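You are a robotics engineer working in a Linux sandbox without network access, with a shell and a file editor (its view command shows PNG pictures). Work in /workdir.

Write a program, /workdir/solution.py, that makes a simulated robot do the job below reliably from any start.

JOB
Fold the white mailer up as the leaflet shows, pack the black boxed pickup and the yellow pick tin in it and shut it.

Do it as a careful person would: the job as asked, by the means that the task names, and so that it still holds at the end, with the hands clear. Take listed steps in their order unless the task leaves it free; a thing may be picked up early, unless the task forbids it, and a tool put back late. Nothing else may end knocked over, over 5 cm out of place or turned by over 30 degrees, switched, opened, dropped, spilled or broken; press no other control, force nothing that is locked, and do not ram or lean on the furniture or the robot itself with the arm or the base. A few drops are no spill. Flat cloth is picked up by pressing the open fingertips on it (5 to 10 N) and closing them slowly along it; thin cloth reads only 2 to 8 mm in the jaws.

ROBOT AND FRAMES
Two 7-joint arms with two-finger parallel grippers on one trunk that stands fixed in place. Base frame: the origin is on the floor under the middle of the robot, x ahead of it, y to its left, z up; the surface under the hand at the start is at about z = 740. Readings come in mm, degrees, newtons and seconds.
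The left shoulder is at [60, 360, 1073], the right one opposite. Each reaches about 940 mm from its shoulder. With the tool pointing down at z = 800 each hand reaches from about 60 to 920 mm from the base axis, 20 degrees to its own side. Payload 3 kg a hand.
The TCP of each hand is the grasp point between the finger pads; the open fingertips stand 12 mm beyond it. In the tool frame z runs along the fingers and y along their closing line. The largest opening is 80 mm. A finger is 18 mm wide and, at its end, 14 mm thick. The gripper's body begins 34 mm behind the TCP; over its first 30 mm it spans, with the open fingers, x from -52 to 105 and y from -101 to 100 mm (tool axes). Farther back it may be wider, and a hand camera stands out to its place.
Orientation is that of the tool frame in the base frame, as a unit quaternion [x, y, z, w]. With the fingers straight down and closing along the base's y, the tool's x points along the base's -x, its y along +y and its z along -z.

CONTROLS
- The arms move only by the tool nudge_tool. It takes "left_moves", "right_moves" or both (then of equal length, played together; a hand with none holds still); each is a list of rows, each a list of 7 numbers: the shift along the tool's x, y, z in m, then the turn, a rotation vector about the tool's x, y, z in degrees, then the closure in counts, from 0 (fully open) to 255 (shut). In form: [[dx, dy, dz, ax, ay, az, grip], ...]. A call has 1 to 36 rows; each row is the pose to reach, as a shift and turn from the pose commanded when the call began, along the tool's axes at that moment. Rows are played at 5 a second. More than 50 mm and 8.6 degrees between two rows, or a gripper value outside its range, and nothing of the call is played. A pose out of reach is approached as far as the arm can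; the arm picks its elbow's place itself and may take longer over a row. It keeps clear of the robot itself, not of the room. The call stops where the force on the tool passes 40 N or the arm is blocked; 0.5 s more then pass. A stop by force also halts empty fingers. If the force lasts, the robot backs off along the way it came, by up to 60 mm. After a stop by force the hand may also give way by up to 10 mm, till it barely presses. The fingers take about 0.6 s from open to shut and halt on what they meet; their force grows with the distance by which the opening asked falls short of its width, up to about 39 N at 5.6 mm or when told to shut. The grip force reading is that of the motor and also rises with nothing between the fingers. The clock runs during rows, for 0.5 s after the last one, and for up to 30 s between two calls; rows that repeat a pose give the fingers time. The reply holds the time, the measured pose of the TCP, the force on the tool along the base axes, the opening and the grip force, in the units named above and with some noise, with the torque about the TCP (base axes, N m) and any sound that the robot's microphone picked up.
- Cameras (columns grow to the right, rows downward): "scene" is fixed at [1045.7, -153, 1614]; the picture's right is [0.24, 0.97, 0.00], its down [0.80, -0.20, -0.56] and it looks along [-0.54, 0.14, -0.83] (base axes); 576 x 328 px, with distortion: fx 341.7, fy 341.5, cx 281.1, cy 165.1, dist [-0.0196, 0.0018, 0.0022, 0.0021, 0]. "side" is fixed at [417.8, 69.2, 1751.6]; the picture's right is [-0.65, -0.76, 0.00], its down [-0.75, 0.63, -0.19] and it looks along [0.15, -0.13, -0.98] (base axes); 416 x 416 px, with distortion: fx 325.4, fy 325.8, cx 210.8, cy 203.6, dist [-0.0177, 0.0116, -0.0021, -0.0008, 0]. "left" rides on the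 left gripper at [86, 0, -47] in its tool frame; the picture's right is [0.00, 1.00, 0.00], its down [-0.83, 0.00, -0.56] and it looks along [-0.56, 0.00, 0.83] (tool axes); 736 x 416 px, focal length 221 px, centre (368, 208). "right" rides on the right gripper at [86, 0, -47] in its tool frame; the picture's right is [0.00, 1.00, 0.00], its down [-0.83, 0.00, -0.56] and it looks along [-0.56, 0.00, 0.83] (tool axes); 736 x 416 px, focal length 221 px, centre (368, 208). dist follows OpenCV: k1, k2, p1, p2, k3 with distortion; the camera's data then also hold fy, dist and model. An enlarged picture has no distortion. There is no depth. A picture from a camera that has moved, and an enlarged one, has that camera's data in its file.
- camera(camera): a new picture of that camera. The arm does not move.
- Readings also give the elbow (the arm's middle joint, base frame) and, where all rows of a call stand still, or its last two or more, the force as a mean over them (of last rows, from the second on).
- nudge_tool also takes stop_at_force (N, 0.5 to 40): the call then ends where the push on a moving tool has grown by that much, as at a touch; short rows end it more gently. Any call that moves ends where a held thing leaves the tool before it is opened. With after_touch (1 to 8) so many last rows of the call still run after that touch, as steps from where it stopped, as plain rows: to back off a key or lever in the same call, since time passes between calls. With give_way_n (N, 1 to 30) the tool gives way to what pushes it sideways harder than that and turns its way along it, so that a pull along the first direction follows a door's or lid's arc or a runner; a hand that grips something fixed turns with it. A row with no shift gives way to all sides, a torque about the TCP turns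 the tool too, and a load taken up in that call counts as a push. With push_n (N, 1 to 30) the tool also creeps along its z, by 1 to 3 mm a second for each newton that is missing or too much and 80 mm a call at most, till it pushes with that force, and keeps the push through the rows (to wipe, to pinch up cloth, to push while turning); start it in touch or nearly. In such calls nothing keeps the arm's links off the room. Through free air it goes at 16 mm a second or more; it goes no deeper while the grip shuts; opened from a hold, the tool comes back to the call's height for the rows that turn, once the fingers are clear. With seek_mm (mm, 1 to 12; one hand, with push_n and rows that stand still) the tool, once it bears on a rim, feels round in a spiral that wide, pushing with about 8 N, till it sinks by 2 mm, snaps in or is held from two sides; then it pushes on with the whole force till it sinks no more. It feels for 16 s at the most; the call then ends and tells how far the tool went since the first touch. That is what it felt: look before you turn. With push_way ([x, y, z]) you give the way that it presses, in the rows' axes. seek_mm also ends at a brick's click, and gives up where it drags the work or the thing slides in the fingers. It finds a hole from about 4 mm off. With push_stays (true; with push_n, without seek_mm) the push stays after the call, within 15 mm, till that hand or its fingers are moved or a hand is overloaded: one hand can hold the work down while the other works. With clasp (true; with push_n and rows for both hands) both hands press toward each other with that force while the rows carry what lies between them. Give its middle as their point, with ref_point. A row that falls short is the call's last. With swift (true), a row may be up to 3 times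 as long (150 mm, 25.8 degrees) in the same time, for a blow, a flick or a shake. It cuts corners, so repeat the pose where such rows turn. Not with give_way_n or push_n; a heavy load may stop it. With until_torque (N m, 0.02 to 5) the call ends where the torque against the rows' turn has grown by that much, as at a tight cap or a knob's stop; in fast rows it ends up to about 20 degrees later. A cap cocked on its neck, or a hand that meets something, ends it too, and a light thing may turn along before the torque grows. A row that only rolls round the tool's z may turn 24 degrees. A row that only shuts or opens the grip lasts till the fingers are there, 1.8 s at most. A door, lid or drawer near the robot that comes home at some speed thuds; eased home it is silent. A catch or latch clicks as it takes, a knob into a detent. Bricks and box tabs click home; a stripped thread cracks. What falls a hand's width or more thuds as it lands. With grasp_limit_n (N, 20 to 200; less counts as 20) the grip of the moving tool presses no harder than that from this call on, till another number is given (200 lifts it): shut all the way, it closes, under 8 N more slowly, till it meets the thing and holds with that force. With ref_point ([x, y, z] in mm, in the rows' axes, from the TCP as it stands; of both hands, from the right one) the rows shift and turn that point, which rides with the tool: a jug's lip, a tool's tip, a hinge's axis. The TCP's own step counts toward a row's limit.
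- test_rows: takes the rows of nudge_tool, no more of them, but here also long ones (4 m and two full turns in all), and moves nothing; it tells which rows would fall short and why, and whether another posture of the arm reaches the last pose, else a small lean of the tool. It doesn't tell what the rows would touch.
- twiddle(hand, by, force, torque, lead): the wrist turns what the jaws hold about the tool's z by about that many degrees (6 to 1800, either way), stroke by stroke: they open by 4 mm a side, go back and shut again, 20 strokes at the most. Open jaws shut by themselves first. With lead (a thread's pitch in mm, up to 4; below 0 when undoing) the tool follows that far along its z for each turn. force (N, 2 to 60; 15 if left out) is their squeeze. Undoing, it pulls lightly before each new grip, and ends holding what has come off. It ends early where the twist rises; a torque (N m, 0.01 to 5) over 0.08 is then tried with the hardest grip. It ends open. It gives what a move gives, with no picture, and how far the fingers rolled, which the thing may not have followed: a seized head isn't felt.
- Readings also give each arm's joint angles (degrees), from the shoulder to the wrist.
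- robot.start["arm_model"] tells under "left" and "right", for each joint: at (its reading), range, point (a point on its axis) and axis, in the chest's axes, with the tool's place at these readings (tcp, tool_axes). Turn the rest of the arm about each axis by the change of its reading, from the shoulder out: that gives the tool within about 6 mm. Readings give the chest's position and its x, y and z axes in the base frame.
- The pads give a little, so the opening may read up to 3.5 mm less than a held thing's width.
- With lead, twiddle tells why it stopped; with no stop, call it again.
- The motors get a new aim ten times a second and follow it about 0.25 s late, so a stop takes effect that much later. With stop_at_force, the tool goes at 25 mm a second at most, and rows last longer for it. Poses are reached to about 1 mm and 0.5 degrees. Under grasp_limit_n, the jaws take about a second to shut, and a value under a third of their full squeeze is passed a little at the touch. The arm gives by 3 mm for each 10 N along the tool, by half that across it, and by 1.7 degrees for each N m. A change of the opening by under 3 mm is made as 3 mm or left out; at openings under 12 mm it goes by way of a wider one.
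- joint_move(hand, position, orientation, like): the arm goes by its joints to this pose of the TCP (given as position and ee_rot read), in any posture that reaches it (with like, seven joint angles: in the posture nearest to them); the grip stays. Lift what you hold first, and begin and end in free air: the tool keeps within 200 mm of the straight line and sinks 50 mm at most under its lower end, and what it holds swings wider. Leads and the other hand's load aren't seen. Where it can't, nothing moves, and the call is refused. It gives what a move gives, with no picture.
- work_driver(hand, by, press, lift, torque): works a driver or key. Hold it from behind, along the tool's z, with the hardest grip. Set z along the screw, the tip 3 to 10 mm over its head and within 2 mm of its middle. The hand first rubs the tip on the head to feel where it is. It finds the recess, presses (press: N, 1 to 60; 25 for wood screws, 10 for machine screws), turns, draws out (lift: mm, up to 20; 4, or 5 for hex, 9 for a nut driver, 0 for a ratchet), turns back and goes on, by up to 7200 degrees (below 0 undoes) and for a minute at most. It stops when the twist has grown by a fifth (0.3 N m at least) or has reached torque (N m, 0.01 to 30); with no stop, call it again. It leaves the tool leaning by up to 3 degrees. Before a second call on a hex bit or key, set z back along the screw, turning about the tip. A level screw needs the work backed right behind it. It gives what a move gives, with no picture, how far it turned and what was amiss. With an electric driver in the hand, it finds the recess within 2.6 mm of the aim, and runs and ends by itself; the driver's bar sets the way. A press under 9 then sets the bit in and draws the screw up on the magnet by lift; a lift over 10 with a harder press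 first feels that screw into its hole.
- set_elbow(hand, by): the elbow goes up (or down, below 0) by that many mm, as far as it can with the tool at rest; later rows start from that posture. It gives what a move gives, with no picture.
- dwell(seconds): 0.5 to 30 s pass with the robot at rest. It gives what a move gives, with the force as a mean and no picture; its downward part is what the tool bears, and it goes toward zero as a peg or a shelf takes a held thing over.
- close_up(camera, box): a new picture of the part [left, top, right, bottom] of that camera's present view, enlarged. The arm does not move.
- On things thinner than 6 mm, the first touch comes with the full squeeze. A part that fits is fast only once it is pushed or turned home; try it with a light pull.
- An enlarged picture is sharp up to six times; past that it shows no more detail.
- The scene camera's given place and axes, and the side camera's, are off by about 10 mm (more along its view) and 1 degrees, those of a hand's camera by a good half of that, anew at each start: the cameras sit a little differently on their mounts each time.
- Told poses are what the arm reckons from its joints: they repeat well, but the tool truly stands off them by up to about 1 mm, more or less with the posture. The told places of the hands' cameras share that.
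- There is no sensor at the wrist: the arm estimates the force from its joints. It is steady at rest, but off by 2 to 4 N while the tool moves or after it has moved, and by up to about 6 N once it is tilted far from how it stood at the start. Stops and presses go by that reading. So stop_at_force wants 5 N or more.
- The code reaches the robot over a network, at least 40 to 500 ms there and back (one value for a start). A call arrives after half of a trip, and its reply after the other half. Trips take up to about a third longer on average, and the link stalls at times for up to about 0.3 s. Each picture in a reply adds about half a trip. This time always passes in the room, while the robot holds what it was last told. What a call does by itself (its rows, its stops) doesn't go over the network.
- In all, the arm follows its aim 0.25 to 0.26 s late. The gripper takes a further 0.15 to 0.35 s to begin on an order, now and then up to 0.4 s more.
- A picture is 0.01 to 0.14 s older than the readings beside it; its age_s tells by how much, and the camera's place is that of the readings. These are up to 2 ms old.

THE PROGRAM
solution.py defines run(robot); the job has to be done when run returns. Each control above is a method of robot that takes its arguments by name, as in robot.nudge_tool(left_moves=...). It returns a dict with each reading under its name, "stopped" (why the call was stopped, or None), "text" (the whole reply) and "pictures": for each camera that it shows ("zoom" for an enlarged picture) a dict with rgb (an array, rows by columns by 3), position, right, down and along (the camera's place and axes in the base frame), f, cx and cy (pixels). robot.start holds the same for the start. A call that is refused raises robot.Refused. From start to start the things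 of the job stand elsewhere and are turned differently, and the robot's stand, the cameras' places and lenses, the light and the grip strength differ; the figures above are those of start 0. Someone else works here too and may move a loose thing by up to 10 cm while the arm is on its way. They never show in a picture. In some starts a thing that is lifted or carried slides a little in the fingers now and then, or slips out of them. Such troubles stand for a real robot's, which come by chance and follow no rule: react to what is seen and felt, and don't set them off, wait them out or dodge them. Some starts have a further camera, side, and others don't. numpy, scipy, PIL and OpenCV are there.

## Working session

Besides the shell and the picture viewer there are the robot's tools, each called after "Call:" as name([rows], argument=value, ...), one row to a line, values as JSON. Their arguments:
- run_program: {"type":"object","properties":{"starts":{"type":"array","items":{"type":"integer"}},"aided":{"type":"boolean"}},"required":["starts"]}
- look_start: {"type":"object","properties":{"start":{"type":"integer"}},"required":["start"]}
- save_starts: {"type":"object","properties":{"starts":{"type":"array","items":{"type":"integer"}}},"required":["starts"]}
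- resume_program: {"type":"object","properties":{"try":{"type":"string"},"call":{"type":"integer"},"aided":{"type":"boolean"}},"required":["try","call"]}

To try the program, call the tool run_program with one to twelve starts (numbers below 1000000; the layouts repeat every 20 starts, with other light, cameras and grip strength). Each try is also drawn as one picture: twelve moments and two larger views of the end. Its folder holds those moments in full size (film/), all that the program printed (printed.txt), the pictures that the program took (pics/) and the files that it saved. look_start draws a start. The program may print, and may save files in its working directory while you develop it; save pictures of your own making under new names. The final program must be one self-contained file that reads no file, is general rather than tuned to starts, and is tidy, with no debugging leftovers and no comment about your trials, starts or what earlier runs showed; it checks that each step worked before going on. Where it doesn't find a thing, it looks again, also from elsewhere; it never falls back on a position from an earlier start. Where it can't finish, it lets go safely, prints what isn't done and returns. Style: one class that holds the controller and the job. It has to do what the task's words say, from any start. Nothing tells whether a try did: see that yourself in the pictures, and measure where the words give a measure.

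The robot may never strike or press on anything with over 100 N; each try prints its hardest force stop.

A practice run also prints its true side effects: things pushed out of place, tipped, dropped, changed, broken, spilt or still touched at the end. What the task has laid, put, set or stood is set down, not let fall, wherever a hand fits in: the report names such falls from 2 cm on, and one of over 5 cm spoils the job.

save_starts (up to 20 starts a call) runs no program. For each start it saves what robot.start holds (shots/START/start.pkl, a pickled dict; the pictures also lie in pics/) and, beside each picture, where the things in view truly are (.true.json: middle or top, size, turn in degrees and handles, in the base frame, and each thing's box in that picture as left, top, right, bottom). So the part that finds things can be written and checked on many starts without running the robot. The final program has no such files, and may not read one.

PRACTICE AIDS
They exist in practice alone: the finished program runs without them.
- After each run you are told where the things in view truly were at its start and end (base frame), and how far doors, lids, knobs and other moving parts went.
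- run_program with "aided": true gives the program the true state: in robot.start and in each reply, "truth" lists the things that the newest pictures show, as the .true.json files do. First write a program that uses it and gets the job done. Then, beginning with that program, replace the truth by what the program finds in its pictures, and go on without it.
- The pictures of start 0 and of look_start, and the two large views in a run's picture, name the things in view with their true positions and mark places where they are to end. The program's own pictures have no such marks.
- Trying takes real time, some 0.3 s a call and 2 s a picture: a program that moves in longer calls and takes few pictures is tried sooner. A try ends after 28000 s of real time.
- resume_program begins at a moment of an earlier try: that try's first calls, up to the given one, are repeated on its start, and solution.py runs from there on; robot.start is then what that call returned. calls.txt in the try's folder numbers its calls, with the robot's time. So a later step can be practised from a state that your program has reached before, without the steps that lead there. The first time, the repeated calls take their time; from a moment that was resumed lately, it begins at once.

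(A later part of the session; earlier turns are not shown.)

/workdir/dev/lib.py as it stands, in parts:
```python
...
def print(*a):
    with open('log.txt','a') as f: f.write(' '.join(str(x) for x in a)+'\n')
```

```bash
cd /workdir && cat dev/lib.py
```

```text
import numpy as np, cv2, time, pickle
from scipy.spatial.transform import Rotation as Rot
from scipy.optimize import least_squares
np.set_printoptions(precision=1,suppress=True,linewidth=160)
UP=np.array([0,0,1.]); TH=2.7; I=np.interp
H=('left','right'); OTHER={'left':'right','right':'left'}; SIDE={'left':-1,'right':1}; HANDOF={-1:'left',1:'right'}
def V(u,v,w=0): return np.array([u,v,w],float)
def unit(v): return np.asarray(v,float)/np.linalg.norm(v)
def cross(a,b): return np.array([a[1]*b[2]-a[2]*b[1],a[2]*b[0]-a[0]*b[2],a[0]*b[1]-a[1]*b[0]])
def sin(a): return np.sin(np.radians(a))
def cos(a): return np.cos(np.radians(a))
def rot(ax,deg): return cv2.Rodrigues(unit(ax)*np.radians(deg))[0]
def rotvec(R): return Rot.from_matrix(R).as_rotvec(degrees=True)
def lean(toward,deg): return rot(cross(UP,toward),deg)
def aim(x): return np.column_stack([unit(x),cross(-UP,unit(x)),-UP])
def counts(width): return float(np.clip(255*(1-width/80),0,255))
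def corner(R,d,width=0):
    "point of the fingertips (tool axes) that leads along d"
    k=R.T@d; return np.array([8.7*np.clip(k[0]*30,-1,1),(13.5+width/2)*np.clip(k[1]*30,-1,1),11.6])
class Arm:
    def __init__(s,side):
        s.side=side; y=360.*side
        s.pt=np.array([[60,y,1073],[60,y,1073],[60,y,1389],[142.5,y,1389],[60,y,1773],[60,y,1773],[-28,y,1880.]])
        s.ax=np.array([[0,0,-side],[0,1,0]]*3+[[0,0,-side]],float)
        s.tcp=np.array([-28,y,1980.]); s.rng=np.array([[-164,164],[-99,99],[-164,164],[6,174],[-164,164],[-33,179],[-209,119.]])
        L=np.linspace
        s.balls=[(3,L([142.5,y,1389],[60,y,1480],3),60),(4,L([60,y,1480],[60,y,1560],3),55),(4,L([60,y-side*60,1600],[60,y-side*85,1773],6),45),
                 (5,L([60,y,1773],[-28,y,1773],3),52),(5,L([-28,y,1735],[-28,y,1800],2),45),(6,L([-28,y,1830],[-28,y,1870],2),45)]
        s.rad=np.concatenate([[r]*len(p) for i,p,r in s.balls]); s.fore=np.concatenate([[i<5]*len(p) for i,p,r in s.balls])
    def fk(s,q,balls=False):
        R=np.eye(3); t=np.zeros(3); P=[]; A=[]; T=[]
        for pt,ax,a in zip(s.pt,s.ax,np.radians(q)):
            Ri=cv2.Rodrigues(ax*a)[0]; P.append(R@pt+t); A.append(R@ax); t=t+R@(pt-Ri@pt); R=R@Ri; T.append((R,t))
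        if balls: return R@s.tcp+t,R,np.vstack([p@T[i][0].T+T[i][1] for i,p,r in s.balls])
        return R@s.tcp+t,R,np.array(P),np.array(A)
    def swivel(s,P):
        d=unit(P[4]-P[0]); e=P[3]-P[0]; up=unit(UP-d*d[2]); out=cross(up,d)*s.side
        return np.degrees(np.arctan2(e@out,e@up))
    def step(s,q,p1,R1):
        for _ in range(3):
            p,R,P,A=s.fk(q); J=np.vstack([np.cross(A,p-P).T/1000,A.T*0.3])
            e=np.r_[(p1-p)/1000,0.3*cv2.Rodrigues(R1@R.T)[0].ravel()]
            if np.abs(e).max()<2e-4: break
            q=q+np.degrees(J.T@np.linalg.solve(J@J.T+1e-5*np.eye(6),e))
        return q
    def slack(s,q): return np.minimum(q-s.rng[:,0],s.rng[:,1]-q).min()
    def postures(s,p,R):
        "postures that reach a pose, from elbow up to elbow far out"
        az=np.degrees(np.arctan2(p[1]-s.pt[0,1],p[0]-60)); out=[]
        x0=s.pt[0]+V(500*cos(az),500*sin(az),-200); q=np.array([-az*s.side,20,0,125,0,35,0.]); a=s.fk(q)[:2]
        psi=np.degrees(np.arctan2(-R[1,0],-R[0,0])); q[6]=((psi-az)*s.side+225)%360-225; a=s.fk(q)[:2]
        for x in blend(a,(p,R),between(a,(p,R),80,20)): q=s.step(q,*x)
        q0=s.step(q,p,R)
        if np.linalg.norm(s.fk(q0)[0]-p)>2: return []
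        for way in(1,-1):
            q=q0; prev=None
            for i in range(26):
                x,_,P,A=s.fk(q); sw=s.swivel(P); k=q.copy(); k[6]=(k[6]+225)%360-225
                if not -30<sw<80 and i: break
                if s.slack(k)>3 and -30<sw<80 and (not out or min(np.abs(k-o).max() for o,_ in out)>9): out.append((k,sw))
                n=np.linalg.svd(np.vstack([np.cross(A,x-P).T/1000,A.T]))[2][-1]
                n*=np.sign(n@prev) if prev is not None else way*np.sign(n[0]); prev=n; q=s.step(q+14*n,p,R)
        return out
    def ik(s,p,R,swivel=10,margin=4):
        def f(q):
            x,Q,P,_=s.fk(q)
            return np.r_[x-p,4*rotvec(Q@R.T),0.03*(s.swivel(P)-swivel)]
        lo,hi=s.rng[:,0]+margin,s.rng[:,1]-margin
        az=np.degrees(np.arctan2(p[1]-s.pt[0,1],p[0]-60)); psi=np.degrees(np.arctan2(-R[1,0],-R[0,0]))
        q7=((psi-az)*s.side+225)%360-225; best=None
        for j5,j7 in((0,q7),(-50,q7+50),(50,q7-50),(-50,q7+410),(50,q7-410)):
            q=np.array([-az*s.side-swivel,25,swivel,135,j5,35,j7])
            r=least_squares(f,np.clip(q,lo+1,hi-1),bounds=(lo,hi),max_nfev=40,xtol=1e-4,ftol=1e-4)
            e=np.linalg.norm(r.fun[:6]); c=e*20+abs(r.fun[6])/0.03+0.3*abs(r.x[4])+2*np.maximum(0,25-np.minimum(r.x-lo,hi-r.x)).sum()
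            if best is None or c<best[0]: best=(c,r.x,e)
            if c<25: break
        return best[1:]
ARM={'left':Arm(1),'right':Arm(-1)}
HAND=np.array([[-20,20,-103,103,-100,-34],[-32,32,-100,100,-112,-85],[-53,-20,-18,18,-82,-42],[72,112,-15,15,-82,-46],[20,72,-10,10,-95,-70],[-40,40,-40,40,-260,-100],[-25,25,40,90,-155,-115]],float)
def boxes(width):
    w=width/2
    return np.vstack([HAND,[[-10,10,w,w+22,-34,-10],[-10,10,-w-22,-w,-34,-10],[-8.7,8.7,w,w+13.5,-10,11.6],[-8.7,8.7,-w-13.5,-w,-10,11.6]]])
_pts={}
def boxpts(width):
    if round(width) not in _pts:
        out=[]
        for b in boxes(round(width)):
            g=np.stack(np.meshgrid(*[np.linspace(b[2*i],b[2*i+1],max(2,int((b[2*i+1]-b[2*i])/16)+1)) for i in range(3)],indexing='ij'),-1).reshape(-1,3)
            out.append(g[(np.isclose(g,b[::2])|np.isclose(g,b[1::2])).sum(1)>=2])
        _pts[round(width)]=np.vstack(out)
    return _pts[round(width)]
def sdf(B,X):
    d=np.maximum(B[:,::2]-X[:,None],X[:,None]-B[:,1::2])
    return (np.linalg.norm(np.maximum(d,0),axis=2)+np.minimum(d.max(2),0)).min(1)
def gaps(q,width):
    "hand to hand, forearm to the other arm"
    F={h:ARM[h].fk(q[h],True) for h in H}; hh=fa=200
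    if np.linalg.norm(F['left'][0]-F['right'][0])>520: return hh,fa
    for h in H:
        o=OTHER[h]; p,R,S=F[h]; po,Ro,So=F[o]; A=ARM[h]
        hh=min(hh,sdf(boxes(width[o]),(boxpts(width[h])@R.T+p-po)@Ro).min())
        fa=min(fa,(sdf(HAND[:5],(S[A.fore]-po)@Ro)-A.rad[A.fore]).min()+10,(np.linalg.norm(S[A.fore][:,None]-So,axis=2)-A.rad[A.fore][:,None]-A.rad).min())
    return hh,fa
def mirror(poly,su=1,sv=1): return [(su*u,sv*v) for u,v in poly]
def both(half): return half+mirror(half[::-1],-1)
def bothv(half): return half+mirror(half[::-1],1,-1)
EAR=[(85,57),(130.5,57),(134.5,61),(134.5,96),(110,109),(85,111)]
PANELS={'base':(None,0,V(0,0),both([(88,-54),(88,54)])),
 'FW':('base',54,V(0,-1),both([(0,-102),(7.4,-105.1),(10.5,-112.5),(85.2,-112.5),(85.2,-54)])),
 'BW':('base',54,V(0,1),both([(85.2,54),(85.2,113)])),
 'lid':('BW',113,V(0,1),both([(77.4,113),(77.4,217)])),
 'TF':('lid',217,V(0,1),both([(72.3,217),(72.3,245),(69,257.5),(59.8,266.7),(47.3,270)]))}
for sg,c in((-1,'L'),(1,'R')):
    e=V(sg,0)
    PANELS.update({c+'FE':('FW',85,e,mirror(EAR,sg,-1)),c+'BE':('BW',85,e,mirror(EAR,sg)),
     c+'LW':('lid',77.4,e,mirror([(77.4,114),(88,116),(100,125),(110,135),(126.5,158),(126.5,193),(77.4,210)],sg)),
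     c+'OW':('base',88,e,mirror(bothv([(88,55.3),(147.3,55.3)]),sg)),c+'WT':(c+'OW',147.3,e,mirror(bothv([(147.3,51.3),(154.3,51.3)]),sg)),
     c+'IW':(c+'WT',154.3,e,mirror(bothv([(154.3,51.3),(210.7,48.3)]),sg))})
def frames(angle):
    T={'base':(np.eye(3),np.zeros(3))}
    for k,(par,d,e,poly) in PANELS.items():
        if par: R,t=T[par]; M=rot(cross(e,UP),angle.get(k,0)); o=d*e+UP*TH/2; T[k]=(R@M,t+R@(o-M@o))
    return T
def fill(poly,step=9):
    P=np.array(poly,float); out=[np.linspace(a,b,int(np.linalg.norm(b-a)/step*1.5)+2)[:-1] for a,b in zip(P,np.roll(P,-1,0))]
    g=np.stack(np.meshgrid(*[np.arange(P[:,i].min()+step/2,P[:,i].max(),step*1.5) for i in(0,1)]),-1).reshape(-1,2)
    out.append(g[[cv2.pointPolygonTest(P.astype(np.float32),tuple(x),False)>0 for x in g]].reshape(-1,2))
    X=np.vstack(out); return np.c_[X,np.full(len(X),TH/2)]
DOTS={k:fill(v[3]) for k,v in PANELS.items()}
def cloud(angle,skip=()):
    T=frames(angle); return np.vstack([DOTS[k]@T[k][0].T+T[k][1] for k in PANELS if k not in skip])
def between(a,b,step=45,astep=8):
    rv=rotvec(a[1].T@b[1]); return int(max(1,np.ceil(np.linalg.norm(b[0]-a[0])/step-1e-6),np.ceil(np.linalg.norm(rv)/astep-1e-6)))
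def blend(a,b,n):
    rv=np.radians(rotvec(a[1].T@b[1]))
    return [(a[0]+(b[0]-a[0])*f,a[1]@cv2.Rodrigues(rv*f)[0]) for f in np.arange(1,n+1)/n]
class Rig:
    def __init__(s,robot):
        s.r=robot; s.T={}; s.angle={}; s.take(robot.start)
        if 'left_position' not in s.last: s.take(robot.dwell(seconds=0.5))
        s.cmd={h:s.pose(h) for h in H}; s.grip={h:counts(s.last[h+'_width']) if s.last[h+'_width']>4 else 255 for h in H}; s.held=set()
    def take(s,r):
        s.last=r
        for t in r.get('truth',[]):
            k=t['name'].replace('white mailer ',''); s.T[k]=t
            if 'now' in t: s.angle[''.join(w[0] for w in k.split()).upper() if k!='lid' else k]=t['now']
        return r
    def pose(s,h): return np.array(s.last[h+'_position'],float),Rot.from_quat(s.last[h+'_ee_rot']).as_matrix()
    def F(s,h): return np.array(s.last[h+'_force'])
    def Q(s,h): return np.array(s.last[h+'_joint angles'],float)
    def q(s,h): return '%s sw=%.0f'%(s.Q(h).round(),ARM[h].swivel(ARM[h].fk(s.Q(h))[2]))
    def width(s): return {h:80*(1-s.grip[h]/255) for h in H}
    def an(s): return ' '.join('%s=%.0f'%(k,v) if abs(v)>10 else '%s=%.1f'%(k,v) for k,v in sorted(s.angle.items()) if abs(v)>0.45)
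    def play(s,step=45,astep=8,left=None,right=None,**kw):
        W={h:w for h,w in(('left',left),('right',right)) if w}; P={h:[] for h in W}; at={h:s.cmd[h] for h in W}
        for i in range(len(next(iter(W.values())))):
            to={h:(np.array(w[i][0],float),at[h][1] if w[i][1] is None else w[i][1]) for h,w in W.items()}
            n=max(between(at[h],to[h],step,astep) for h in W)
            for h,w in W.items():
                if len(w[i])>2 and w[i][2] is not None: s.grip[h]=w[i][2]
                P[h]+=[(*x,s.grip[h]) for x in blend(at[h],to[h],n)]
            at=to
        N=len(P[h]); k=0; q={h:s.Q(h) for h in H}; worst=np.array([200.,200,200])
        for i in range(N):
            for h in P: q[h]=ARM[h].step(q[h],*P[h][i][:2])
            if i%2==0 or i==N-1: worst=np.minimum(worst,[*gaps(q,s.width()),min(ARM[h].slack(q[h]) for h in P)])
        if (worst<[5,25,3]).any(): print('TIGHT hands %.0f forearm %.0f joints %.0f'%tuple(worst),*[(h,s.Rb.T@(P[h][-1][0]-s.c)) for h in P])
        if worst[0]<-3 and not getattr(s.r,'dry',0): raise RuntimeError('hands would collide')
        while k<N:
            args={}; m=min(36,N-k)
            for h in P:
                for j in range(m):
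                    if np.linalg.norm(rotvec(s.cmd[h][1].T@P[h][k+j][1]))>150: m=j; break
            for h in P:
                p0,R0=s.cmd[h]
                args[h+'_moves']=[[*map(float,R0.T@(p-p0)/1000),*map(float,rotvec(R0.T@R)),g] for p,R,g in P[h][k:k+m]]
            s.take(s.r.nudge_tool(**args,**kw)); k+=m
            short=[l for l in s.last['text'].split('\n') if 'out of reach' in l]
            if short: print('SHORT',short[0][-90:],s.q('left'),s.q('right')); raise RuntimeError('short')
            why=s.last['stopped']
            if why and 'as much as was asked' not in why:
                print('STOP',why[:110])
                if not kw.get('stop_at_force'): raise RuntimeError('stop')
            for h in P: s.cmd[h]=s.pose(h) if why or 'push_n' in kw else P[h][k-1][:2]
            if why: break
        return s.last
    def mv(s,h,way,**kw): return s.play(**{h:way},**kw)
    def pic(s,name,cam,box=None):
        if getattr(s.r,'dry',0): return
        r=s.take(s.r.close_up(camera=cam,box=box) if box else s.r.camera(camera=cam))
        pic=r['pictures']['zoom' if box else cam]
        if name: cv2.imwrite(name+'.png',pic['rgb'][:,:,::-1])
        return pic
    def zoom(s,name,cam='scene',at=V(0,20,50),half=170):
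        if getattr(s.r,'dry',0): return
        p=s.pic(None,cam); d=s.c+s.Rb@at-p['position']; z=d@p['along']; x,y,r=p['cx']+p['f']*(d@p['right'])/z,p['cy']+p['f']*(d@p['down'])/z,p['f']*half/z
        hh,ww=p['rgb'].shape[:2]
        return s.pic(name,cam,[int(max(0,x-r*1.3)),int(max(0,y-r)),int(min(ww,x+r*1.3)),int(min(hh,y+r))])
    def setbox(s):
        t=s.T['white mailer']; i=s.T.get('inside'); s.c=np.array([*t['centre'][:2],740.]); s.Rb=rot(UP,t['yaw'])
        A=[(k,t) for k,t in s.T.items() if 'pivot' in t]
    def W(s,pt,R,off=(0,0,11.6),grip=None):
        R=s.Rb@R; return (s.c+s.Rb@np.asarray(pt,float)-R@np.array(off,float),R,grip)
    def loc(s,h,off=(0,0,11.6)):
        p,R=s.pose(h); return s.Rb.T@(p+R@np.array(off,float)-s.c)
    def log(s,t,h,off=(0,0,11.6)):
        if getattr(s.r,'dry',0): return
        m=s.T['white mailer']; o=OTHER[h]
        print(t,s.loc(h,off),'F',s.Rb.T@s.F(h),s.an(),'| H',(s.Rb.T@s.F(o)).round(),'| d',(s.Rb.T@(np.array(m['centre'])-s.c)).round(),m['yaw'],m['tilt'] or '')
    def station(s,h): return np.array([np.clip(s.c[0],420,480),s.c[1]-320*SIDE[h],1040.])
    def route(s,h,q,width,away):
        "a clear way from posture q to the station"
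        A=ARM[h]; p,R=A.fk(q)[:2]; st=s.station(h); X=cloud(s.angle)@s.Rb.T+s.c; X=X[X[:,2]>748]; B=boxes(width)
        Q={OTHER[h]:s.Q(OTHER[h])}; W={**s.width(),h:width}; best=None; a=p+s.Rb@away
        for rise in(150,90,230,300,40):
            for side in(V(0,0),V(0,-SIDE[h]*120),s.Rb@V(SIDE[h]*120,0),s.Rb@V(SIDE[h]*80,-80),s.Rb@V(SIDE[h]*200,0)):
                b=np.array([a[0],a[1],max(a[2],740+rise)]); c=b+side
                way=[a,b,c,np.array([st[0],st[1],max(c[2],930)]),st]; x=p; k=q; score=[]
                for y in way:
                    for z,_ in blend((x,R),(y,R),between((x,R),(y,R),30)):
                        k=Q[h]=A.step(k,z,R); hh,fa=gaps(Q,W); far=np.clip(np.linalg.norm(z-p)/60,0,1)
                        card=sdf(B,(X-z)@R).min() if len(X) and z[2]<1000 else 99
                        score.append(min(hh-10*far,fa-30,2*(A.slack(k)-4),card-8*far+2))
                        if best and score[-1]<best[0]: break
                    if best and score[-1]<best[0]: break
                    x=y
                else: best=(min(score),way,k)
                if best[0]>=min(0,score[0]-1): return best
        print('ROUTE',h,'%.0f'%best[0],s.Rb.T@(p-s.c)); return best
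    def park(s,h,away=V(0,0)):
        if h in s.held: s.let(h)
        score,way,q=s.route(h,s.Q(h),s.width()[h],away); s.mv(h,[(x,None) for x in way])
    def enter(s,h,pose,away=V(0,0),swivel=25):
        p,R,g=pose; q,e=ARM[h].ik(p,R,swivel)
        if e>1: print('IK',h,e,q)
        score,way,q=s.route(h,q,80*(1-g/255),away)
        s.take(s.r.joint_move(hand=h,position=[float(x) for x in way[-1]],orientation=[float(x) for x in Rot.from_matrix(R).as_quat()],like=[float(x) for x in q]))
        s.cmd[h]=(way[-1],R); s.mv(h,[(x,R,g) for x in way[-2::-1]+[p]])
    def home(s):
        for h in H:
            p,R=s.cmd[h]
            if p[2]>950: s.mv(h,[(np.array([p[0],p[1],1040]),R),(s.station(h),R)])
            else: s.park(h)
    def hold(s,h,n=15,rows=3,way=-UP):
        R=s.cmd[h][1]
        s.take(s.r.nudge_tool(**{h+'_moves':[[0,0,0,0,0,0,s.grip[h]]]*rows},push_n=n,push_stays=True,push_way=[float(x) for x in R.T@unit(way)]))
        s.cmd[h]=s.pose(h); s.held.add(h)
    def let(s,h,up=14):
        p,R=s.cmd[h]; s.mv(h,[(p+up*UP,R)]*3,step=5); s.cmd[h]=s.pose(h); s.held.discard(h)
def print(*a):
    with open('log.txt','a') as f: f.write(' '.join(str(x) for x in a)+'\n')
```

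```bash
cd /workdir && cat dev/ops.py && cat dev/mk.sh dev/pr.sh dev/dry.py
```

```text
class O(Rig):
    def press(s,h,pt,R,width,n=18,toward=V(0,0),enter=True,centre=None,**kw):
        off=corner(R,-UP,width); g=counts(width); pt=pt if centre is None else centre
        if enter: s.enter(h,s.W(pt+10*UP,R,off,g),**kw)
        else: s.mv(h,[s.W(pt+10*UP,R,off,g)])
        s.mv(h,[s.W(pt-3*UP,R,off,g)],step=2,stop_at_force=6)
        s.hold(h,n,way=s.Rb@(0.2*toward-UP)); s.log('press',h,off)
    def lift(s,h,Q,n,R0,verbose=True,**kw):
        "get the side of the shut fingers 4 mm below the edge at Q (outward normal n)"
        off=corner(R0,-n); half=13.5 if abs(off[0])>1 else 8.7
        def T(pt,yaw=0,roll=0):
            return s.W(pt+n*half*sin(abs(yaw)),rot(UP,yaw)@rot(-n,roll)@R0,off,255)
        s.enter(h,T(Q-10*n+12*UP),**kw)
        s.mv(h,[T(Q-10*n-2*UP)],step=2,stop_at_force=6); w0=s.loc(h,off)[2]-TH+0.9
        s.mv(h,[T(Q-10*n+(w0+6)*UP),T(Q+5*n+(w0+6)*UP,7),T(Q+5*n+w0*UP,7)],step=5)
        if verbose: s.log('low w0=%.1f'%w0,h,off)
        s.mv(h,[T(Q-6*n+w0*UP,7)],step=1,stop_at_force=5)
        d=(s.loc(h,off)-Q)@n-half*sin(7)
        if getattr(s.r,'dry',0): d=0; w0=1
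        Q=Q+d*n; s.log('edge %.1f'%d,h,off)
        P=Q-2.5*n+w0*UP; roll=np.degrees(np.arcsin(2.1/half))
        s.mv(h,[T(P,7),T(P,7)]); s.pic(None,h)
        if verbose: s.log('in',h,off)
        s.mv(h,[T(P+2.1*UP,7,-roll)]*2,astep=3)
        if verbose: s.log('roll',h,off)
        s.mv(h,[T(P+2.1*UP,0,-roll),T(P+2.1*UP,-7,-roll)],astep=3)
        if verbose: s.log('switch',h,off)
        s.mv(h,[T(P+2.1*UP,-7,0)],astep=3); s.log('walk',h,off)
        return Q,w0
    def arc(s,Q,n,o,e,R0,a,over,tilt=0,push=0,yaw=0,w0=0):
        "finger against the flap (crease through o, direction e, edge point Q) standing at angle a"
        M=rot(cross(e,UP),a); hinge=o+UP*TH/2; E=hinge+M@(Q-hinge); d=M@e
        R=lean(n,tilt)@R0; off=corner(R0,-n); half=13.5 if abs(off[0])>1 else 8.7
        f=-R[:,2]; inward=I(a,[15,60],[1,0])*(M@n)-I(a,[15,60],[0,1])*(M@UP)
        pt=E-over*(f if a<90-tilt else d)-push*unit(inward)+w0*UP+n*half*sin(abs(yaw))
        return s.W(pt,rot(UP,yaw)@R,off,255)
    def sweep(s,h,f,stops,a0,L,off):
        for a in stops:
            s.mv(h,[f(x) for x in np.linspace(a0,a,int(abs(a-a0)*np.pi/180*L/(3 if a0<20 else 6))+2)[1:]]+[f(a)]*2); a0=a
            s.log('arc%d'%a,h,off)
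    def expect(s,**a):
        if getattr(s.r,'dry',0): s.angle.update(a)
    def front1(b,hh):
        h=OTHER[hh]; g=SIDE[h]
        b.press(hh,V(-45*g,-44,TH),aim(V(-g,0)),80,n=19,toward=V(0,-1),centre=V(-45*g,3,TH))
        n=V(0,-1); o=V(0,-54); R0=aim(V(g,0)); off=corner(R0,-n)
        Q,w0=b.lift(h,V(42*g,-112.5),n,R0)
        f=lambda a:b.arc(Q,n,o,n,R0,a,I(a,[25,48],[4.2,7]),I(a,[6,15],[0,10]),I(a,[20,48],[2.5,2]),I(a,[6,15],[-7,0]),I(a,[20,60],[w0,1]))
        b.sweep(h,f,[12,18,30,48],6,58,off)
        f=lambda a:b.arc(Q,n,o,n,R0,a,8,0,I(a,[15,40],[-5,0]),0,1)
        b.sweep(h,f,[15],48,58,off); b.expect(FW=21)
        b.park(h,away=V(0,-10))
    def back1(b,hh):
        h=OTHER[hh]; g=SIDE[h]
        n=unit(V(17*g,49)); o=V(0,54); R0=aim(-n); off=corner(R0,-n)
        Q,w0=b.lift(h,V(97*g,203.2),n,R0)
        f=lambda a:b.arc(Q,n,o,V(0,1),R0,a,I(a,[25,40],[4.2,7]),0,I(a,[15,40],[2.5,1]),I(a,[2.3,6],[-7,0]),w0)
        b.sweep(h,f,[3.5,5,8,15,30,44],2.3,150,off)
        f=lambda a:b.arc(Q,n,o,V(0,1),R0,a,8,0,-I(a,[10,44],[8,0]),0,w0)
        b.sweep(h,f,[10],44,150,off); b.expect(BW=17)
        b.park(h,away=V(25*g,10))
    def side_hold(b,hh):
        g=SIDE[hh]; b.let(hh); p,R=b.cmd[hh]
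        b.mv(hh,[b.W(V(188*g,0,22),aim(V(g,0)),grip=counts(68))])
        b.press(hh,V(188*g,0,TH),aim(V(g,0)),68,n=20,enter=False)
    def back2(b,hh):
        h=OTHER[hh]; g=SIDE[h]; n=V(0,1); o=V(0,54); R0=aim(-n); off=corner(R0,-n); Q=V(-10*g,270)
        f=lambda a:b.arc(Q,n,o,n,R0,a,I(a,[10,100,140],[14,22,30]),I(a,[100,140],[0,10]),I(a,[10,30],[-4,0]))
        b.enter(h,f(12))
        b.sweep(h,f,[30,45,60,90,120,145],12,110,off)
        k=lambda x:b.arc(Q,n,o,n,R0,I(x,[0,1,2],[145,150,174]),I(x,[0,1,2],[30,172,176]),I(x,[0,1,2],[10,10,0]))
        for x0,x1 in((0,.5),(.5,1),(1,1.6),(1.6,2),(2,1),(1,0)):
            b.mv(h,[k(x) for x in np.linspace(x0,x1,12)[1:]]+[k(x1)]*2); b.log('slide%.1f'%x1,h,off)
        b.sweep(h,f,[110,70],145,60,off); b.expect(BW=90)
        b.park(h,away=V(0,10,30))
    def front2(b,hh):
        h=OTHER[hh]; g=SIDE[h]; n=V(0,-1); o=V(0,-54); R0=aim(V(g,0)); off=corner(R0,-n); Q=V(-66*g,-112.5)
        f=lambda a:b.arc(Q,n,o,n,R0,a,I(a,[15,70,110,165],[10,14,14,18]),I(a,[90,130,170],[0,18,18]),I(a,[15,40],[-5,2]),0,1)
        b.enter(h,f(15))
        b.sweep(h,f,[35,48,60,90,120,150,165,174],15,58,off)
        b.sweep(h,f,[120,70],174,58,off); b.expect(FW=90)
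        b.park(h,away=V(0,-10))
#!/bin/bash
cd /workdir; cat dev/lib.py dev/ops.py - > solution.py; python3 -m py_compile solution.py
#!/bin/bash
# usage: pr.sh [n runs] [width]
for d in $(ls -d /workdir/runs/* | tail -${1:-1}); do echo "== $d"; cut -c1-${2:-200} $d/log.txt; tail -5 $d/printed.txt; done
"fake robot: python3 dev/dry.py [starts]; runs solution.py kinematically"
import sys,os,pickle,json,glob,numpy as np
os.chdir('/workdir'); G={}; exec(open('solution.py').read(),G); Rot=G['Rot']; ARM=G['ARM']
class Fake:
    dry=True
    def __init__(s,n):
        d=pickle.load(open(f'shots/{n}/start.pkl','rb')); s.q={h:np.array(d[h+'_joint angles']) for h in ARM}; s.w={h:80 for h in ARM}; s.t=0; s.n=0
        s.cmd={h:ARM[h].fk(s.q[h])[:2] for h in ARM}
        s.start={**s.read(),'truth':[t for f in glob.glob(f'shots/{n}/pics/*.true.json') for t in json.load(open(f))['things']]}
    def read(s):
        r={'time':s.t,'stopped':None,'text':''}; s.n+=1
        for h in ARM:
            p,R=ARM[h].fk(s.q[h])[:2]; r.update({h+'_position':p,h+'_ee_rot':Rot.from_matrix(R).as_quat(),h+'_force':[0,0,0],h+'_width':s.w[h],h+'_joint angles':s.q[h],h+'_grip_force':0})
        return r
    def nudge_tool(s,**kw):
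        for h in ARM:
            p0,R0=s.cmd[h]
            for r in kw.get(h+'_moves',[]):
                s.cmd[h]=(p0+R0@np.array(r[:3])*1000,R0@Rot.from_rotvec(r[3:6],degrees=True).as_matrix()); s.q[h]=ARM[h].step(s.q[h],*s.cmd[h]); s.w[h]=80*(1-r[6]/255); s.t+=.2
        s.t+=.7; return s.read()
    def joint_move(s,hand,position,orientation,like):
        s.cmd[hand]=(np.array(position),Rot.from_quat(orientation).as_matrix()); s.q[hand]=ARM[hand].step(np.array(like),*s.cmd[hand]); s.t+=4; return s.read()
    def dwell(s,seconds): return s.read()
for n in map(int,sys.argv[1:] or range(20)):
    out=[]; G['print']=lambda *a:out.append(' '.join(str(x) for x in a)); f=Fake(n); G['run'](f)
    print(n,'t=%.0f calls=%d'%(f.t,f.n),*['\n   '+x[:150] for x in out[:int(os.environ.get('N',8))]],len(out))
```

View /workdir/start0/pics/000_scene.png

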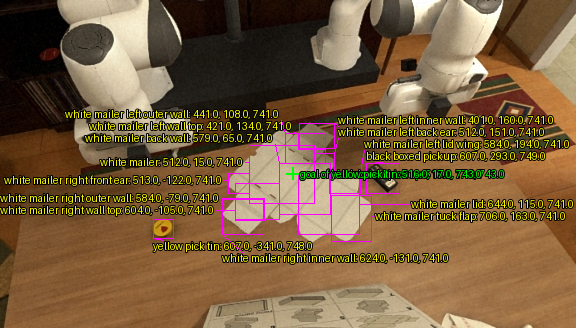

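View /workdir/runs/003_start8/rect.png

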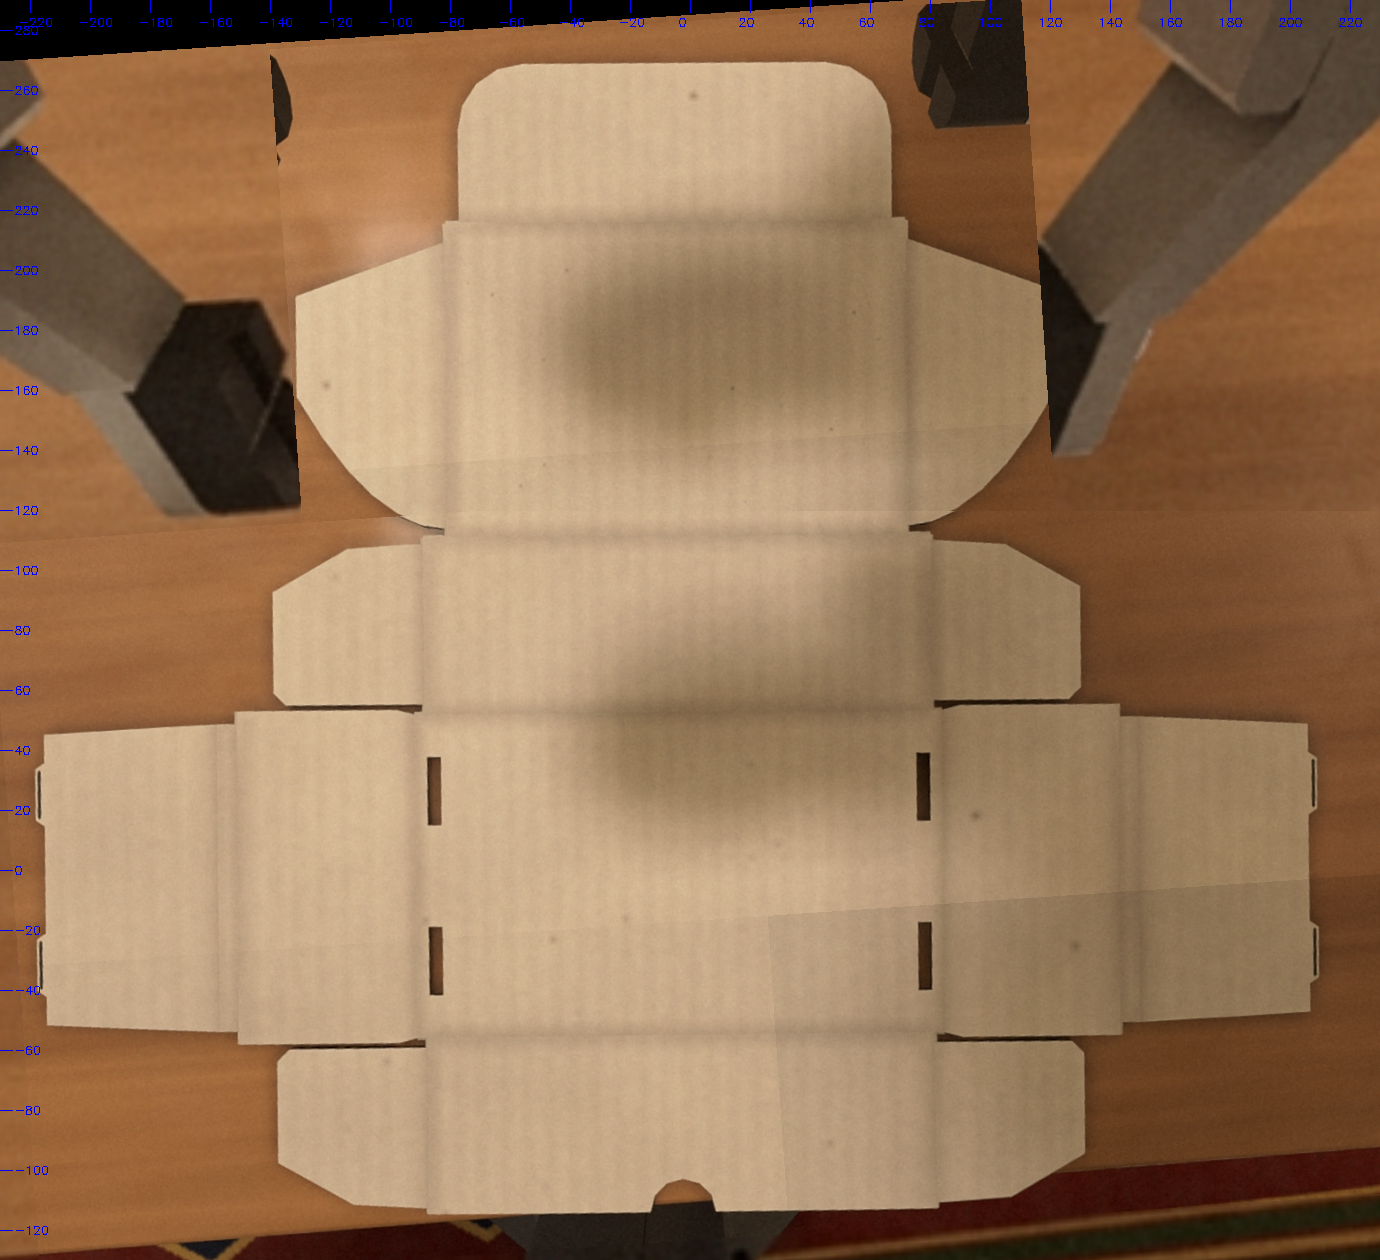

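```bash
cd /workdir && python3 -c "
import json
d=json.load(open('shots/1/pics/000_scene.true.json'))
for t in d['things']: print(t)
print({k:v for k,v in d.items() if k!='things'})
"; ls shots/1/pics; cat dev/feas.py; cat dev/cam.py; ls runs | tail -5
```

```text
{'name': 'white mailer', 'centre': [405.0, 94.0, 741.0], 'size': [176.0, 108.0, 3.0], 'yaw': -86.0, 'tilt': 0, 'foot_top_z': [740.0, 743.0], 'box': [225, 138, 279, 188]}
{'name': 'black boxed pickup', 'centre': [483.0, 349.0, 749.0], 'size': [88.0, 40.0, 18.0], 'yaw': -71.0, 'tilt': 0, 'foot_top_z': [740.0, 758.0], 'box': [247, 96, 271, 116]}
{'name': 'white mailer inside', 'top': [409.0, 94.0, 743.0], 'size': [132.0, 81.0], 'yaw': -86.0}
{'name': 'yellow pick tin', 'centre': [458.0, -303.0, 748.0], 'size': [49.0, 49.0, 16.0], 'yaw': -120.0, 'tilt': 0, 'foot_top_z': [740.0, 756.0], 'box': [302, 269, 325, 294]}
{'name': 'white mailer right back ear', 'centre': [494.0, -9.0, 741.0], 'handles': [[491.0, -28.0, 741.0]], 'moves': 'turns', 'axis': [-1.0, -0.07, 0.0], 'pivot': [495.0, 15.0, 741.0], 'now': 0.0, 'shut_open': [90.0, 0.0], 'box': [279, 173, 300, 190]}
{'name': 'white mailer left inner wall', 'centre': [393.0, 276.0, 741.0], 'handles': [[391.0, 298.0, 741.0]], 'moves': 'turns', 'axis': [1.0, 0.07, 0.0], 'pivot': [395.0, 247.0, 741.0], 'now': 0.0, 'shut_open': [90.0, 0.0], 'box': [220, 116, 254, 134]}
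{'name': 'white mailer right lid wing', 'centre': [577.0, 6.0, 741.0], 'handles': [[589.0, -13.0, 741.0]], 'moves': 'turns', 'axis': [-1.0, -0.07, 0.0], 'pivot': [573.0, 28.0, 741.0], 'now': 0.0, 'shut_open': [90.0, 0.0], 'box': [299, 163, 332, 180]}
{'name': 'white mailer left back ear', 'centre': [480.0, 207.0, 741.0], 'handles': [[474.0, 225.0, 741.0]], 'moves': 'turns', 'axis': [1.0, 0.07, 0.0], 'pivot': [483.0, 184.0, 741.0], 'now': 0.0, 'shut_open': [90.0, 0.0], 'box': [258, 128, 279, 139]}
{'name': 'white mailer right inner wall', 'centre': [417.0, -89.0, 741.0], 'handles': [[419.0, -110.0, 741.0]], 'moves': 'turns', 'axis': [-1.0, -0.07, 0.0], 'pivot': [415.0, -60.0, 741.0], 'now': 0.0, 'shut_open': [90.0, 0.0], 'box': [248, 196, 293, 223]}
{'name': 'white mailer left wall top', 'centre': [395.0, 244.0, 741.0], 'moves': 'turns', 'axis': [1.0, 0.07, 0.0], 'pivot': [395.0, 241.0, 741.0], 'now': 0.0, 'shut_open': [90.0, 0.0], 'box': [223, 127, 254, 134]}
{'name': 'white mailer right wall top', 'centre': [415.0, -57.0, 741.0], 'moves': 'turns', 'axis': [-1.0, -0.07, 0.0], 'pivot': [415.0, -53.0, 741.0], 'now': 0.0, 'shut_open': [90.0, 0.0], 'box': [247, 194, 286, 206]}
{'name': 'white mailer left outer wall', 'centre': [397.0, 211.0, 741.0], 'moves': 'turns', 'axis': [1.0, 0.07, 0.0], 'pivot': [399.0, 182.0, 741.0], 'now': -0.0, 'shut_open': [90.0, 0.0], 'box': [221, 128, 260, 146]}
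{'name': 'white mailer right outer wall', 'centre': [413.0, -24.0, 741.0], 'moves': 'turns', 'axis': [-1.0, -0.07, 0.0], 'pivot': [411.0, 5.0, 741.0], 'now': -0.0, 'shut_open': [90.0, 0.0], 'box': [240, 178, 287, 205]}
{'name': 'white mailer left lid wing', 'centre': [564.0, 203.0, 741.0], 'handles': [[573.0, 224.0, 741.0]], 'moves': 'turns', 'axis': [1.0, 0.07, 0.0], 'pivot': [563.0, 181.0, 741.0], 'now': 0.0, 'shut_open': [90.0, 0.0], 'box': [280, 123, 309, 137]}
{'name': 'white mailer back wall', 'centre': [488.0, 99.0, 741.0], 'moves': 'turns', 'axis': [0.07, -1.0, 0.0], 'pivot': [459.0, 97.0, 741.0], 'now': -0.0, 'shut_open': [90.0, 0.0], 'box': [261, 136, 299, 178]}
{'name': 'white mailer left front ear', 'centre': [316.0, 196.0, 741.0], 'handles': [[318.0, 215.0, 741.0]], 'moves': 'turns', 'axis': [1.0, 0.07, 0.0], 'pivot': [315.0, 173.0, 741.0], 'now': -0.0, 'shut_open': [90.0, 0.0], 'box': [206, 137, 225, 151]}
{'time_s': 0.0}
000_left.json
000_left.png
000_left.true.json
000_right.json
000_right.png
000_right.true.json
000_scene.json
000_scene.png
000_scene.true.json
000_side.json
000_side.png
000_side.true.json
import sys,json,glob
exec(open('/workdir/dev/lib.py').read().split('class Rig')[0])
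def layout(n):
    T={t['name']:t for f in glob.glob(f'/workdir/shots/{n}/pics/*.true.json') for t in json.load(open(f))['things']}['white mailer']
    return V(*T['centre'][:2],740),rot(UP,T['yaw']),T['yaw']
def follow(h,poses):
    A=ARM[h]; out=[]
    for q,sw in A.postures(*poses[0]):
        qs=[q]; ok=True
        for a,b in zip(poses,poses[1:]):
            for x in blend(a,b,between(a,b,60,15)): q=A.step(q,*x)
            qs.append(q); ok&=np.linalg.norm(A.fk(q)[0]-b[0])<2
        if ok: out.append((min(A.slack(k) for k in qs),sw,[A.fk(k,True) for k in qs]))
    return out
def fore(Fl,Fr):
    A=ARM['left']; m=999
    for (p,R,S),(po,Ro,So) in((Fl,Fr),(Fr,Fl)):
        m=min(m,(sdf(HAND[:5],(S[A.fore]-po)@Ro)-A.rad[A.fore]).min()+10,(np.linalg.norm(S[A.fore][:,None]-So,axis=2)-A.rad[A.fore][:,None]-A.rad).min())
    return m
def best(n,hh,hold,work):
    c,Rb,yaw=layout(n); W=lambda pt,R:(c+Rb@pt-Rb@R[:,2]*11.6,Rb@R)
    a=follow(hh,[W(*x) for x in hold]); b=follow(OTHER[hh],[W(*x) for x in work]); res=(-99,0,0,0,0)
    for sa,wa,Fa in a:
        for sb,wb,Fb in b:
            j=min(sa,sb)
            if 3*(j-4)<res[0]: continue
            f=min(fore(Fa[i if len(Fa)>1 else 0],x) for i,x in enumerate(Fb)); sc=min(f-25,3*(j-4),30)-0.02*(abs(wa-15)+abs(wb-15))
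            if sc>res[0]: res=(sc,f,j,wa,wb)
    return res
def table(steps,ns=range(20)):
    print('        ',*['%-22s'%k for k in steps])
    for n in ns:
        row='%2d %4d %4d %4d '%(n,*layout(n)[0][:2],layout(n)[2])
        for k,fn in steps.items():
            for hh in H:
                r=best(n,hh,*fn(SIDE[OTHER[hh]])); row+=' %3.0f%s'%(r[0],'(%2.0f,%2.0f)'%r[3:] if r[0]>-99 else '       ')
            row+='|'
        print(row,flush=True)
import numpy as np,cv2
def proj(pic,X):
    d=X-pic['position']; z=d@pic['along']; z=np.where(z>1,z,np.nan)
    x=(d@pic['right'])/z; y=(d@pic['down'])/z
    if 'dist' in pic:
        k1,k2,p1,p2,k3=pic['dist']; r=np.minimum(x*x+y*y,4); g=1+k1*r+k2*r*r+k3*r**3
        x,y=x*g+2*p1*x*y+p2*(r+2*x*x),y*g+p1*(r+2*y*y)+2*p2*x*y
    return np.stack([pic['cx']+pic['f']*x,pic['cy']+pic.get('fy',pic['f'])*y],-1)
def plan(pic,X):
    q=np.nan_to_num(proj(pic,X),nan=-10).astype(np.float32)
    return cv2.remap(pic['rgb'],q[...,0]-.5,q[...,1]-.5,cv2.INTER_LINEAR)
041_start1
042_start1
043_start1
044_start1
045_start1
```

```bash
cd /workdir && cut -c1-170 runs/036*/log.txt | head -50; echo; cut -c1-170 runs/041*/log.txt | head -30
```

```text
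[  -1.   -17.6   45.5  170.1   64.5   24.4 -101.7] sw=-12 [ 90.2  -3.1 -46.  157.2  -5.1  25.1 -45. ] sw=2
STOP stopped in row 7 (right hand): touch
w0 1.3127317652676764
STOP stopped in row 7 (left hand): touch
low t=15 | l [-40.9 -79.1   4.9] F=[-4.3 -1.3 18.6] | r [147.9 -77.9   0.8] F=[0.6 0.3 0.5] |  [405.0, 94.0, 742.0] -86.0 0
in [136.4 -79.3   1.5] [ 5.8 -1.9  1.5]  | L [-4.5 -1.  18.1] [405.0, 94.0, 742.0]
roll [136.  -78.6   3. ] [5.8 0.8 0.3] RFE=4.7 | L [-4.3 -0.8 18.1] [405.0, 94.0, 742.0]
switch [136.3 -78.7   2.8] [ 6.   1.  -0.4] RFE=4.0 | L [-4.6 -1.3 18.5] [405.0, 94.0, 742.0]
unroll [135.7 -79.2   3.2] [ 5.5 -0.2 -0.1] RFE=6.8 | L [-4.9 -1.2 18.6] [405.0, 94.0, 742.0]
arc18 [132.4 -78.6  12.7] [ 7.9 -0.9  0. ] RFE=17.8 | L [-5.6 -0.8 18.1] [405.0, 94.0, 742.0]
arc40 [121.8 -78.7  27.9] [ 3.  -0.  -0.2] RFE=42.7 | L [-5.  -0.6 17.7] [405.0, 94.0, 742.0]
arc60 [109.5 -78.6  32.9] [ 3.1 -0.5 -0.7] RFE=59.9 | L [-4.9 -0.7 18.2] [405.0, 94.0, 742.0]
fold 90 [ 87.2 -78.9  39.8] [2.9 0.3 0. ] RFE=89.3 | L [-5.  -0.7 18.1] [405.0, 94.0, 742.0]
free [140.2 -79.   19.8] [ 1.3  0.9 -0.1] RFE=45.4 | L [-5.5 -1.  19.1] [405.0, 94.0, 742.0]
fold 120 [ 67.8 -79.   35.1] [2.1 0.8 0.2] RFE=120.2 | L [-4.9 -0.8 18.1] [405.0, 94.0, 742.0]
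free [140.5 -78.9  19.7] [ 1.7  1.2 -0.4] RFE=62.5 | L [-5.3 -0.9 18.4] [405.0, 94.0, 742.0]
SHORT right hand out of reach, approached as far as the arm can: row 18 (row 18: the arm would meet the other arm; short by 4.0 mm and 0.0 degrees)
fold 150 [ 60.  -79.1  29.3] [1.1 0.6 0.9] RFE=135.0 | L [-4.9 -0.9 17.7] [405.0, 94.0, 742.0]
SHORT right hand out of reach, approached as far as the arm can: row 1 (row 1: the arm would meet the other arm; short by 5.0 mm and 0.0 degrees)
free [ 60.2 -79.   29.4] [1.1 0.5 0.8] RFE=134.6 | L [-4.9 -0.8 18.2] [405.0, 94.0, 742.0]
SHORT right hand out of reach, approached as far as the arm can: row 30 (row 30: the arm would meet the other arm; short by 5.0 mm and 0.0 degrees)
fold 170 [ 60.6 -79.3  30.8] [ 2.1 -0.  -1.1] RFE=132.9 | L [-5.  -0.8 18.3] [405.0, 94.0, 742.0]
SHORT right hand out of reach, approached as far as the arm can: row 1 (row 1: the arm would meet the other arm; short by 5.0 mm and 0.0 degrees)
free [ 60.6 -79.2  30.9] [ 2.  -0.1 -1.2] RFE=132.7 | L [-4.9 -0.7 18.1] [405.0, 94.0, 742.0]
SHORT right hand out of reach, approached as far as the arm can: row 30 (row 30: the arm would meet the other arm; short by 5.0 mm and 0.0 degrees)
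fold 178 [ 60.7 -78.7  30.8] [0.4 0.8 0. ] RFE=132.9 | L [-4.8 -0.7 18.3] [405.0, 94.0, 742.0]
pressed [ 60.1 -78.7   7. ] [ 2.2 -1.3 12.6] RFE=172.0 | L [-5.  -0.4 17.8] [405.0, 94.0, 742.0]
SHORT right hand out of reach, approached as far as the arm can: row 3 (row 3: the arm would meet the other arm; short by 7.0 mm and 0.0 degrees)
STOP stopped in row 3 (left hand): the arm was blocked (hand on something outside); the commanded pose is now the measured one
free [ 60.3 -79.    7.1] [1.8 0.8 2. ] RFE=172.0 | L [-6.1 -1.  18.4] [405.0, 94.0, 742.0]
SHORT right hand out of reach, approached as far as the arm can: row 30 (row 30: the arm would meet the other arm; short by 6.0 mm and 0.0 degrees)
fold 178 [ 61.1 -78.2  30.7] [ 0.1 -0.4  0.1] RFE=132.6 | L [-4.9 -0.9 18. ] [405.0, 94.0, 742.0]
pressed [ 60.8 -78.3   6.8] [ 2.8 -1.7 12.1] RFE=172.0 | L [-4.9 -0.5 17.7] [405.0, 94.0, 742.0]
SHORT right hand out of reach, approached as far as the arm can: row 3 (row 3: the arm would meet the other arm; short by 7.0 mm and 0.0 degrees)
free [ 60.7 -78.4   6.7] [19.9 -4.7 28.6] RFE=172.0 | L [-5.5  0.1 17.2] [405.0, 94.0, 742.0]
wait [ 59.9 -77.8   6.8] [18.4 -3.8 28.1] RFE=172.0 | L [-6.4  0.1 17.4] [405.0, 95.0, 742.0]

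at left [-125.6   42.6  126.1  147.8  -34.1   77.9   29.8] sw=38 -> [-27.4  32.8  47.2 142.1 -41.6  35.2  60.6] sw=24
press [-15.5  24.1   2.5] F [-4.7 -1.4 19.6]  | H [ 1.  1. -1.] | d [ 1. -0.  1.] -86.0 0
GAP 8
at right [ 68.5 -35.7 -43.6 152.  -28.2  58.9 -47.7] sw=27 -> [ 87.8  27.5 -23.4 141.   39.2  16.9 -65.1] sw=-11
GAP 8
GAP 8
low w0=1.9 [  62.2 -117.8    1.7] F [1.1 0.9 1.6]  | H [-4. -2. 22.] | d [ 1. -0.  1.] -86.0 0
edge 0.4 [  62.2 -113.9    2.3] F [ 1.8 -0.7  0.9]  | H [-5. -3. 22.] | d [ 1. -0.  1.] -86.0 0
in [  62.1 -113.4    2.1] F [ 3.3 -6.3  5. ]  | H [-5. -2. 22.] | d [ 1. -0.  1.] -86.0 0
roll [  62.3 -112.3    3.1] F [ 3.  -0.5  0.6] FW=2.9 | H [-4. -2. 22.] | d [1. 1. 1.] -86.0 0
switch [  62.1 -112.2    2.9] F [ 2.5 -2.4 -0.9] FW=2.4 | H [-5. -1. 20.] | d [1. 1. 1.] -86.0 0
walk [  61.7 -112.4    3.1] F [-0.4 -1.6 -2.4] FW=2.5 | H [-4. -2. 22.] | d [1. 1. 1.] -86.0 0
arc9 [  61.7 -111.1    5.7] F [ 0.8 -2.6 -1.7] FW=4.8 | H [-4. -2. 22.] | d [1. 1. 1.] -86.0 0
arc12 [  61.7 -110.5    8.6] F [ 2.3 -2.8 -1.2] FW=7.5 | H [-5. -0. 23.] | d [1. 1. 1.] -86.0 0
arc18 [  62.7 -108.4   13.6] F [ 5.1 -3.9 -2.6] FW=12.1 | H [-4.  1. 21.] | d [2. 2. 1.] -85.0 0
arc30 [  62.8 -104.3   24.4] F [ 3.5 -3.5 -2.8] FW=22.3 | H [-3.  1. 21.] | d [2. 2. 1.] -85.0 0
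STOP stopped in row 4 (left hand): the force on the tool passed its limit at 40 N (the readings are from after the stop); the commanded pose is now the measured one
arc45 [ 63.4 -98.5  30.9] F [ 1.2  2.2 -1.2] FW=9.5 | H [-2. -1.  0.] | d [1. 7. 2.] -84.0 0
arc60 [ 62.  -83.1  39.8] F [ 0.7  0.3 -1.6] FW=9.5 | H [-1. -1.  2.] | d [1. 7. 1.] -84.0 0
GAP 3
arc90 [ 61.5 -55.   48. ] F [ 0.2 -1.2 -1.3] FW=9.5 | H [-2. -1.  2.] | d [1. 7. 1.] -84.0 0
GAP 3
arc120 [ 61.7 -32.6  41.6] F [0.3 1.3 0.6] FW=9.5 | H [-2. -2.  1.] | d [1. 7. 1.] -84.0 0
GAP -7
```

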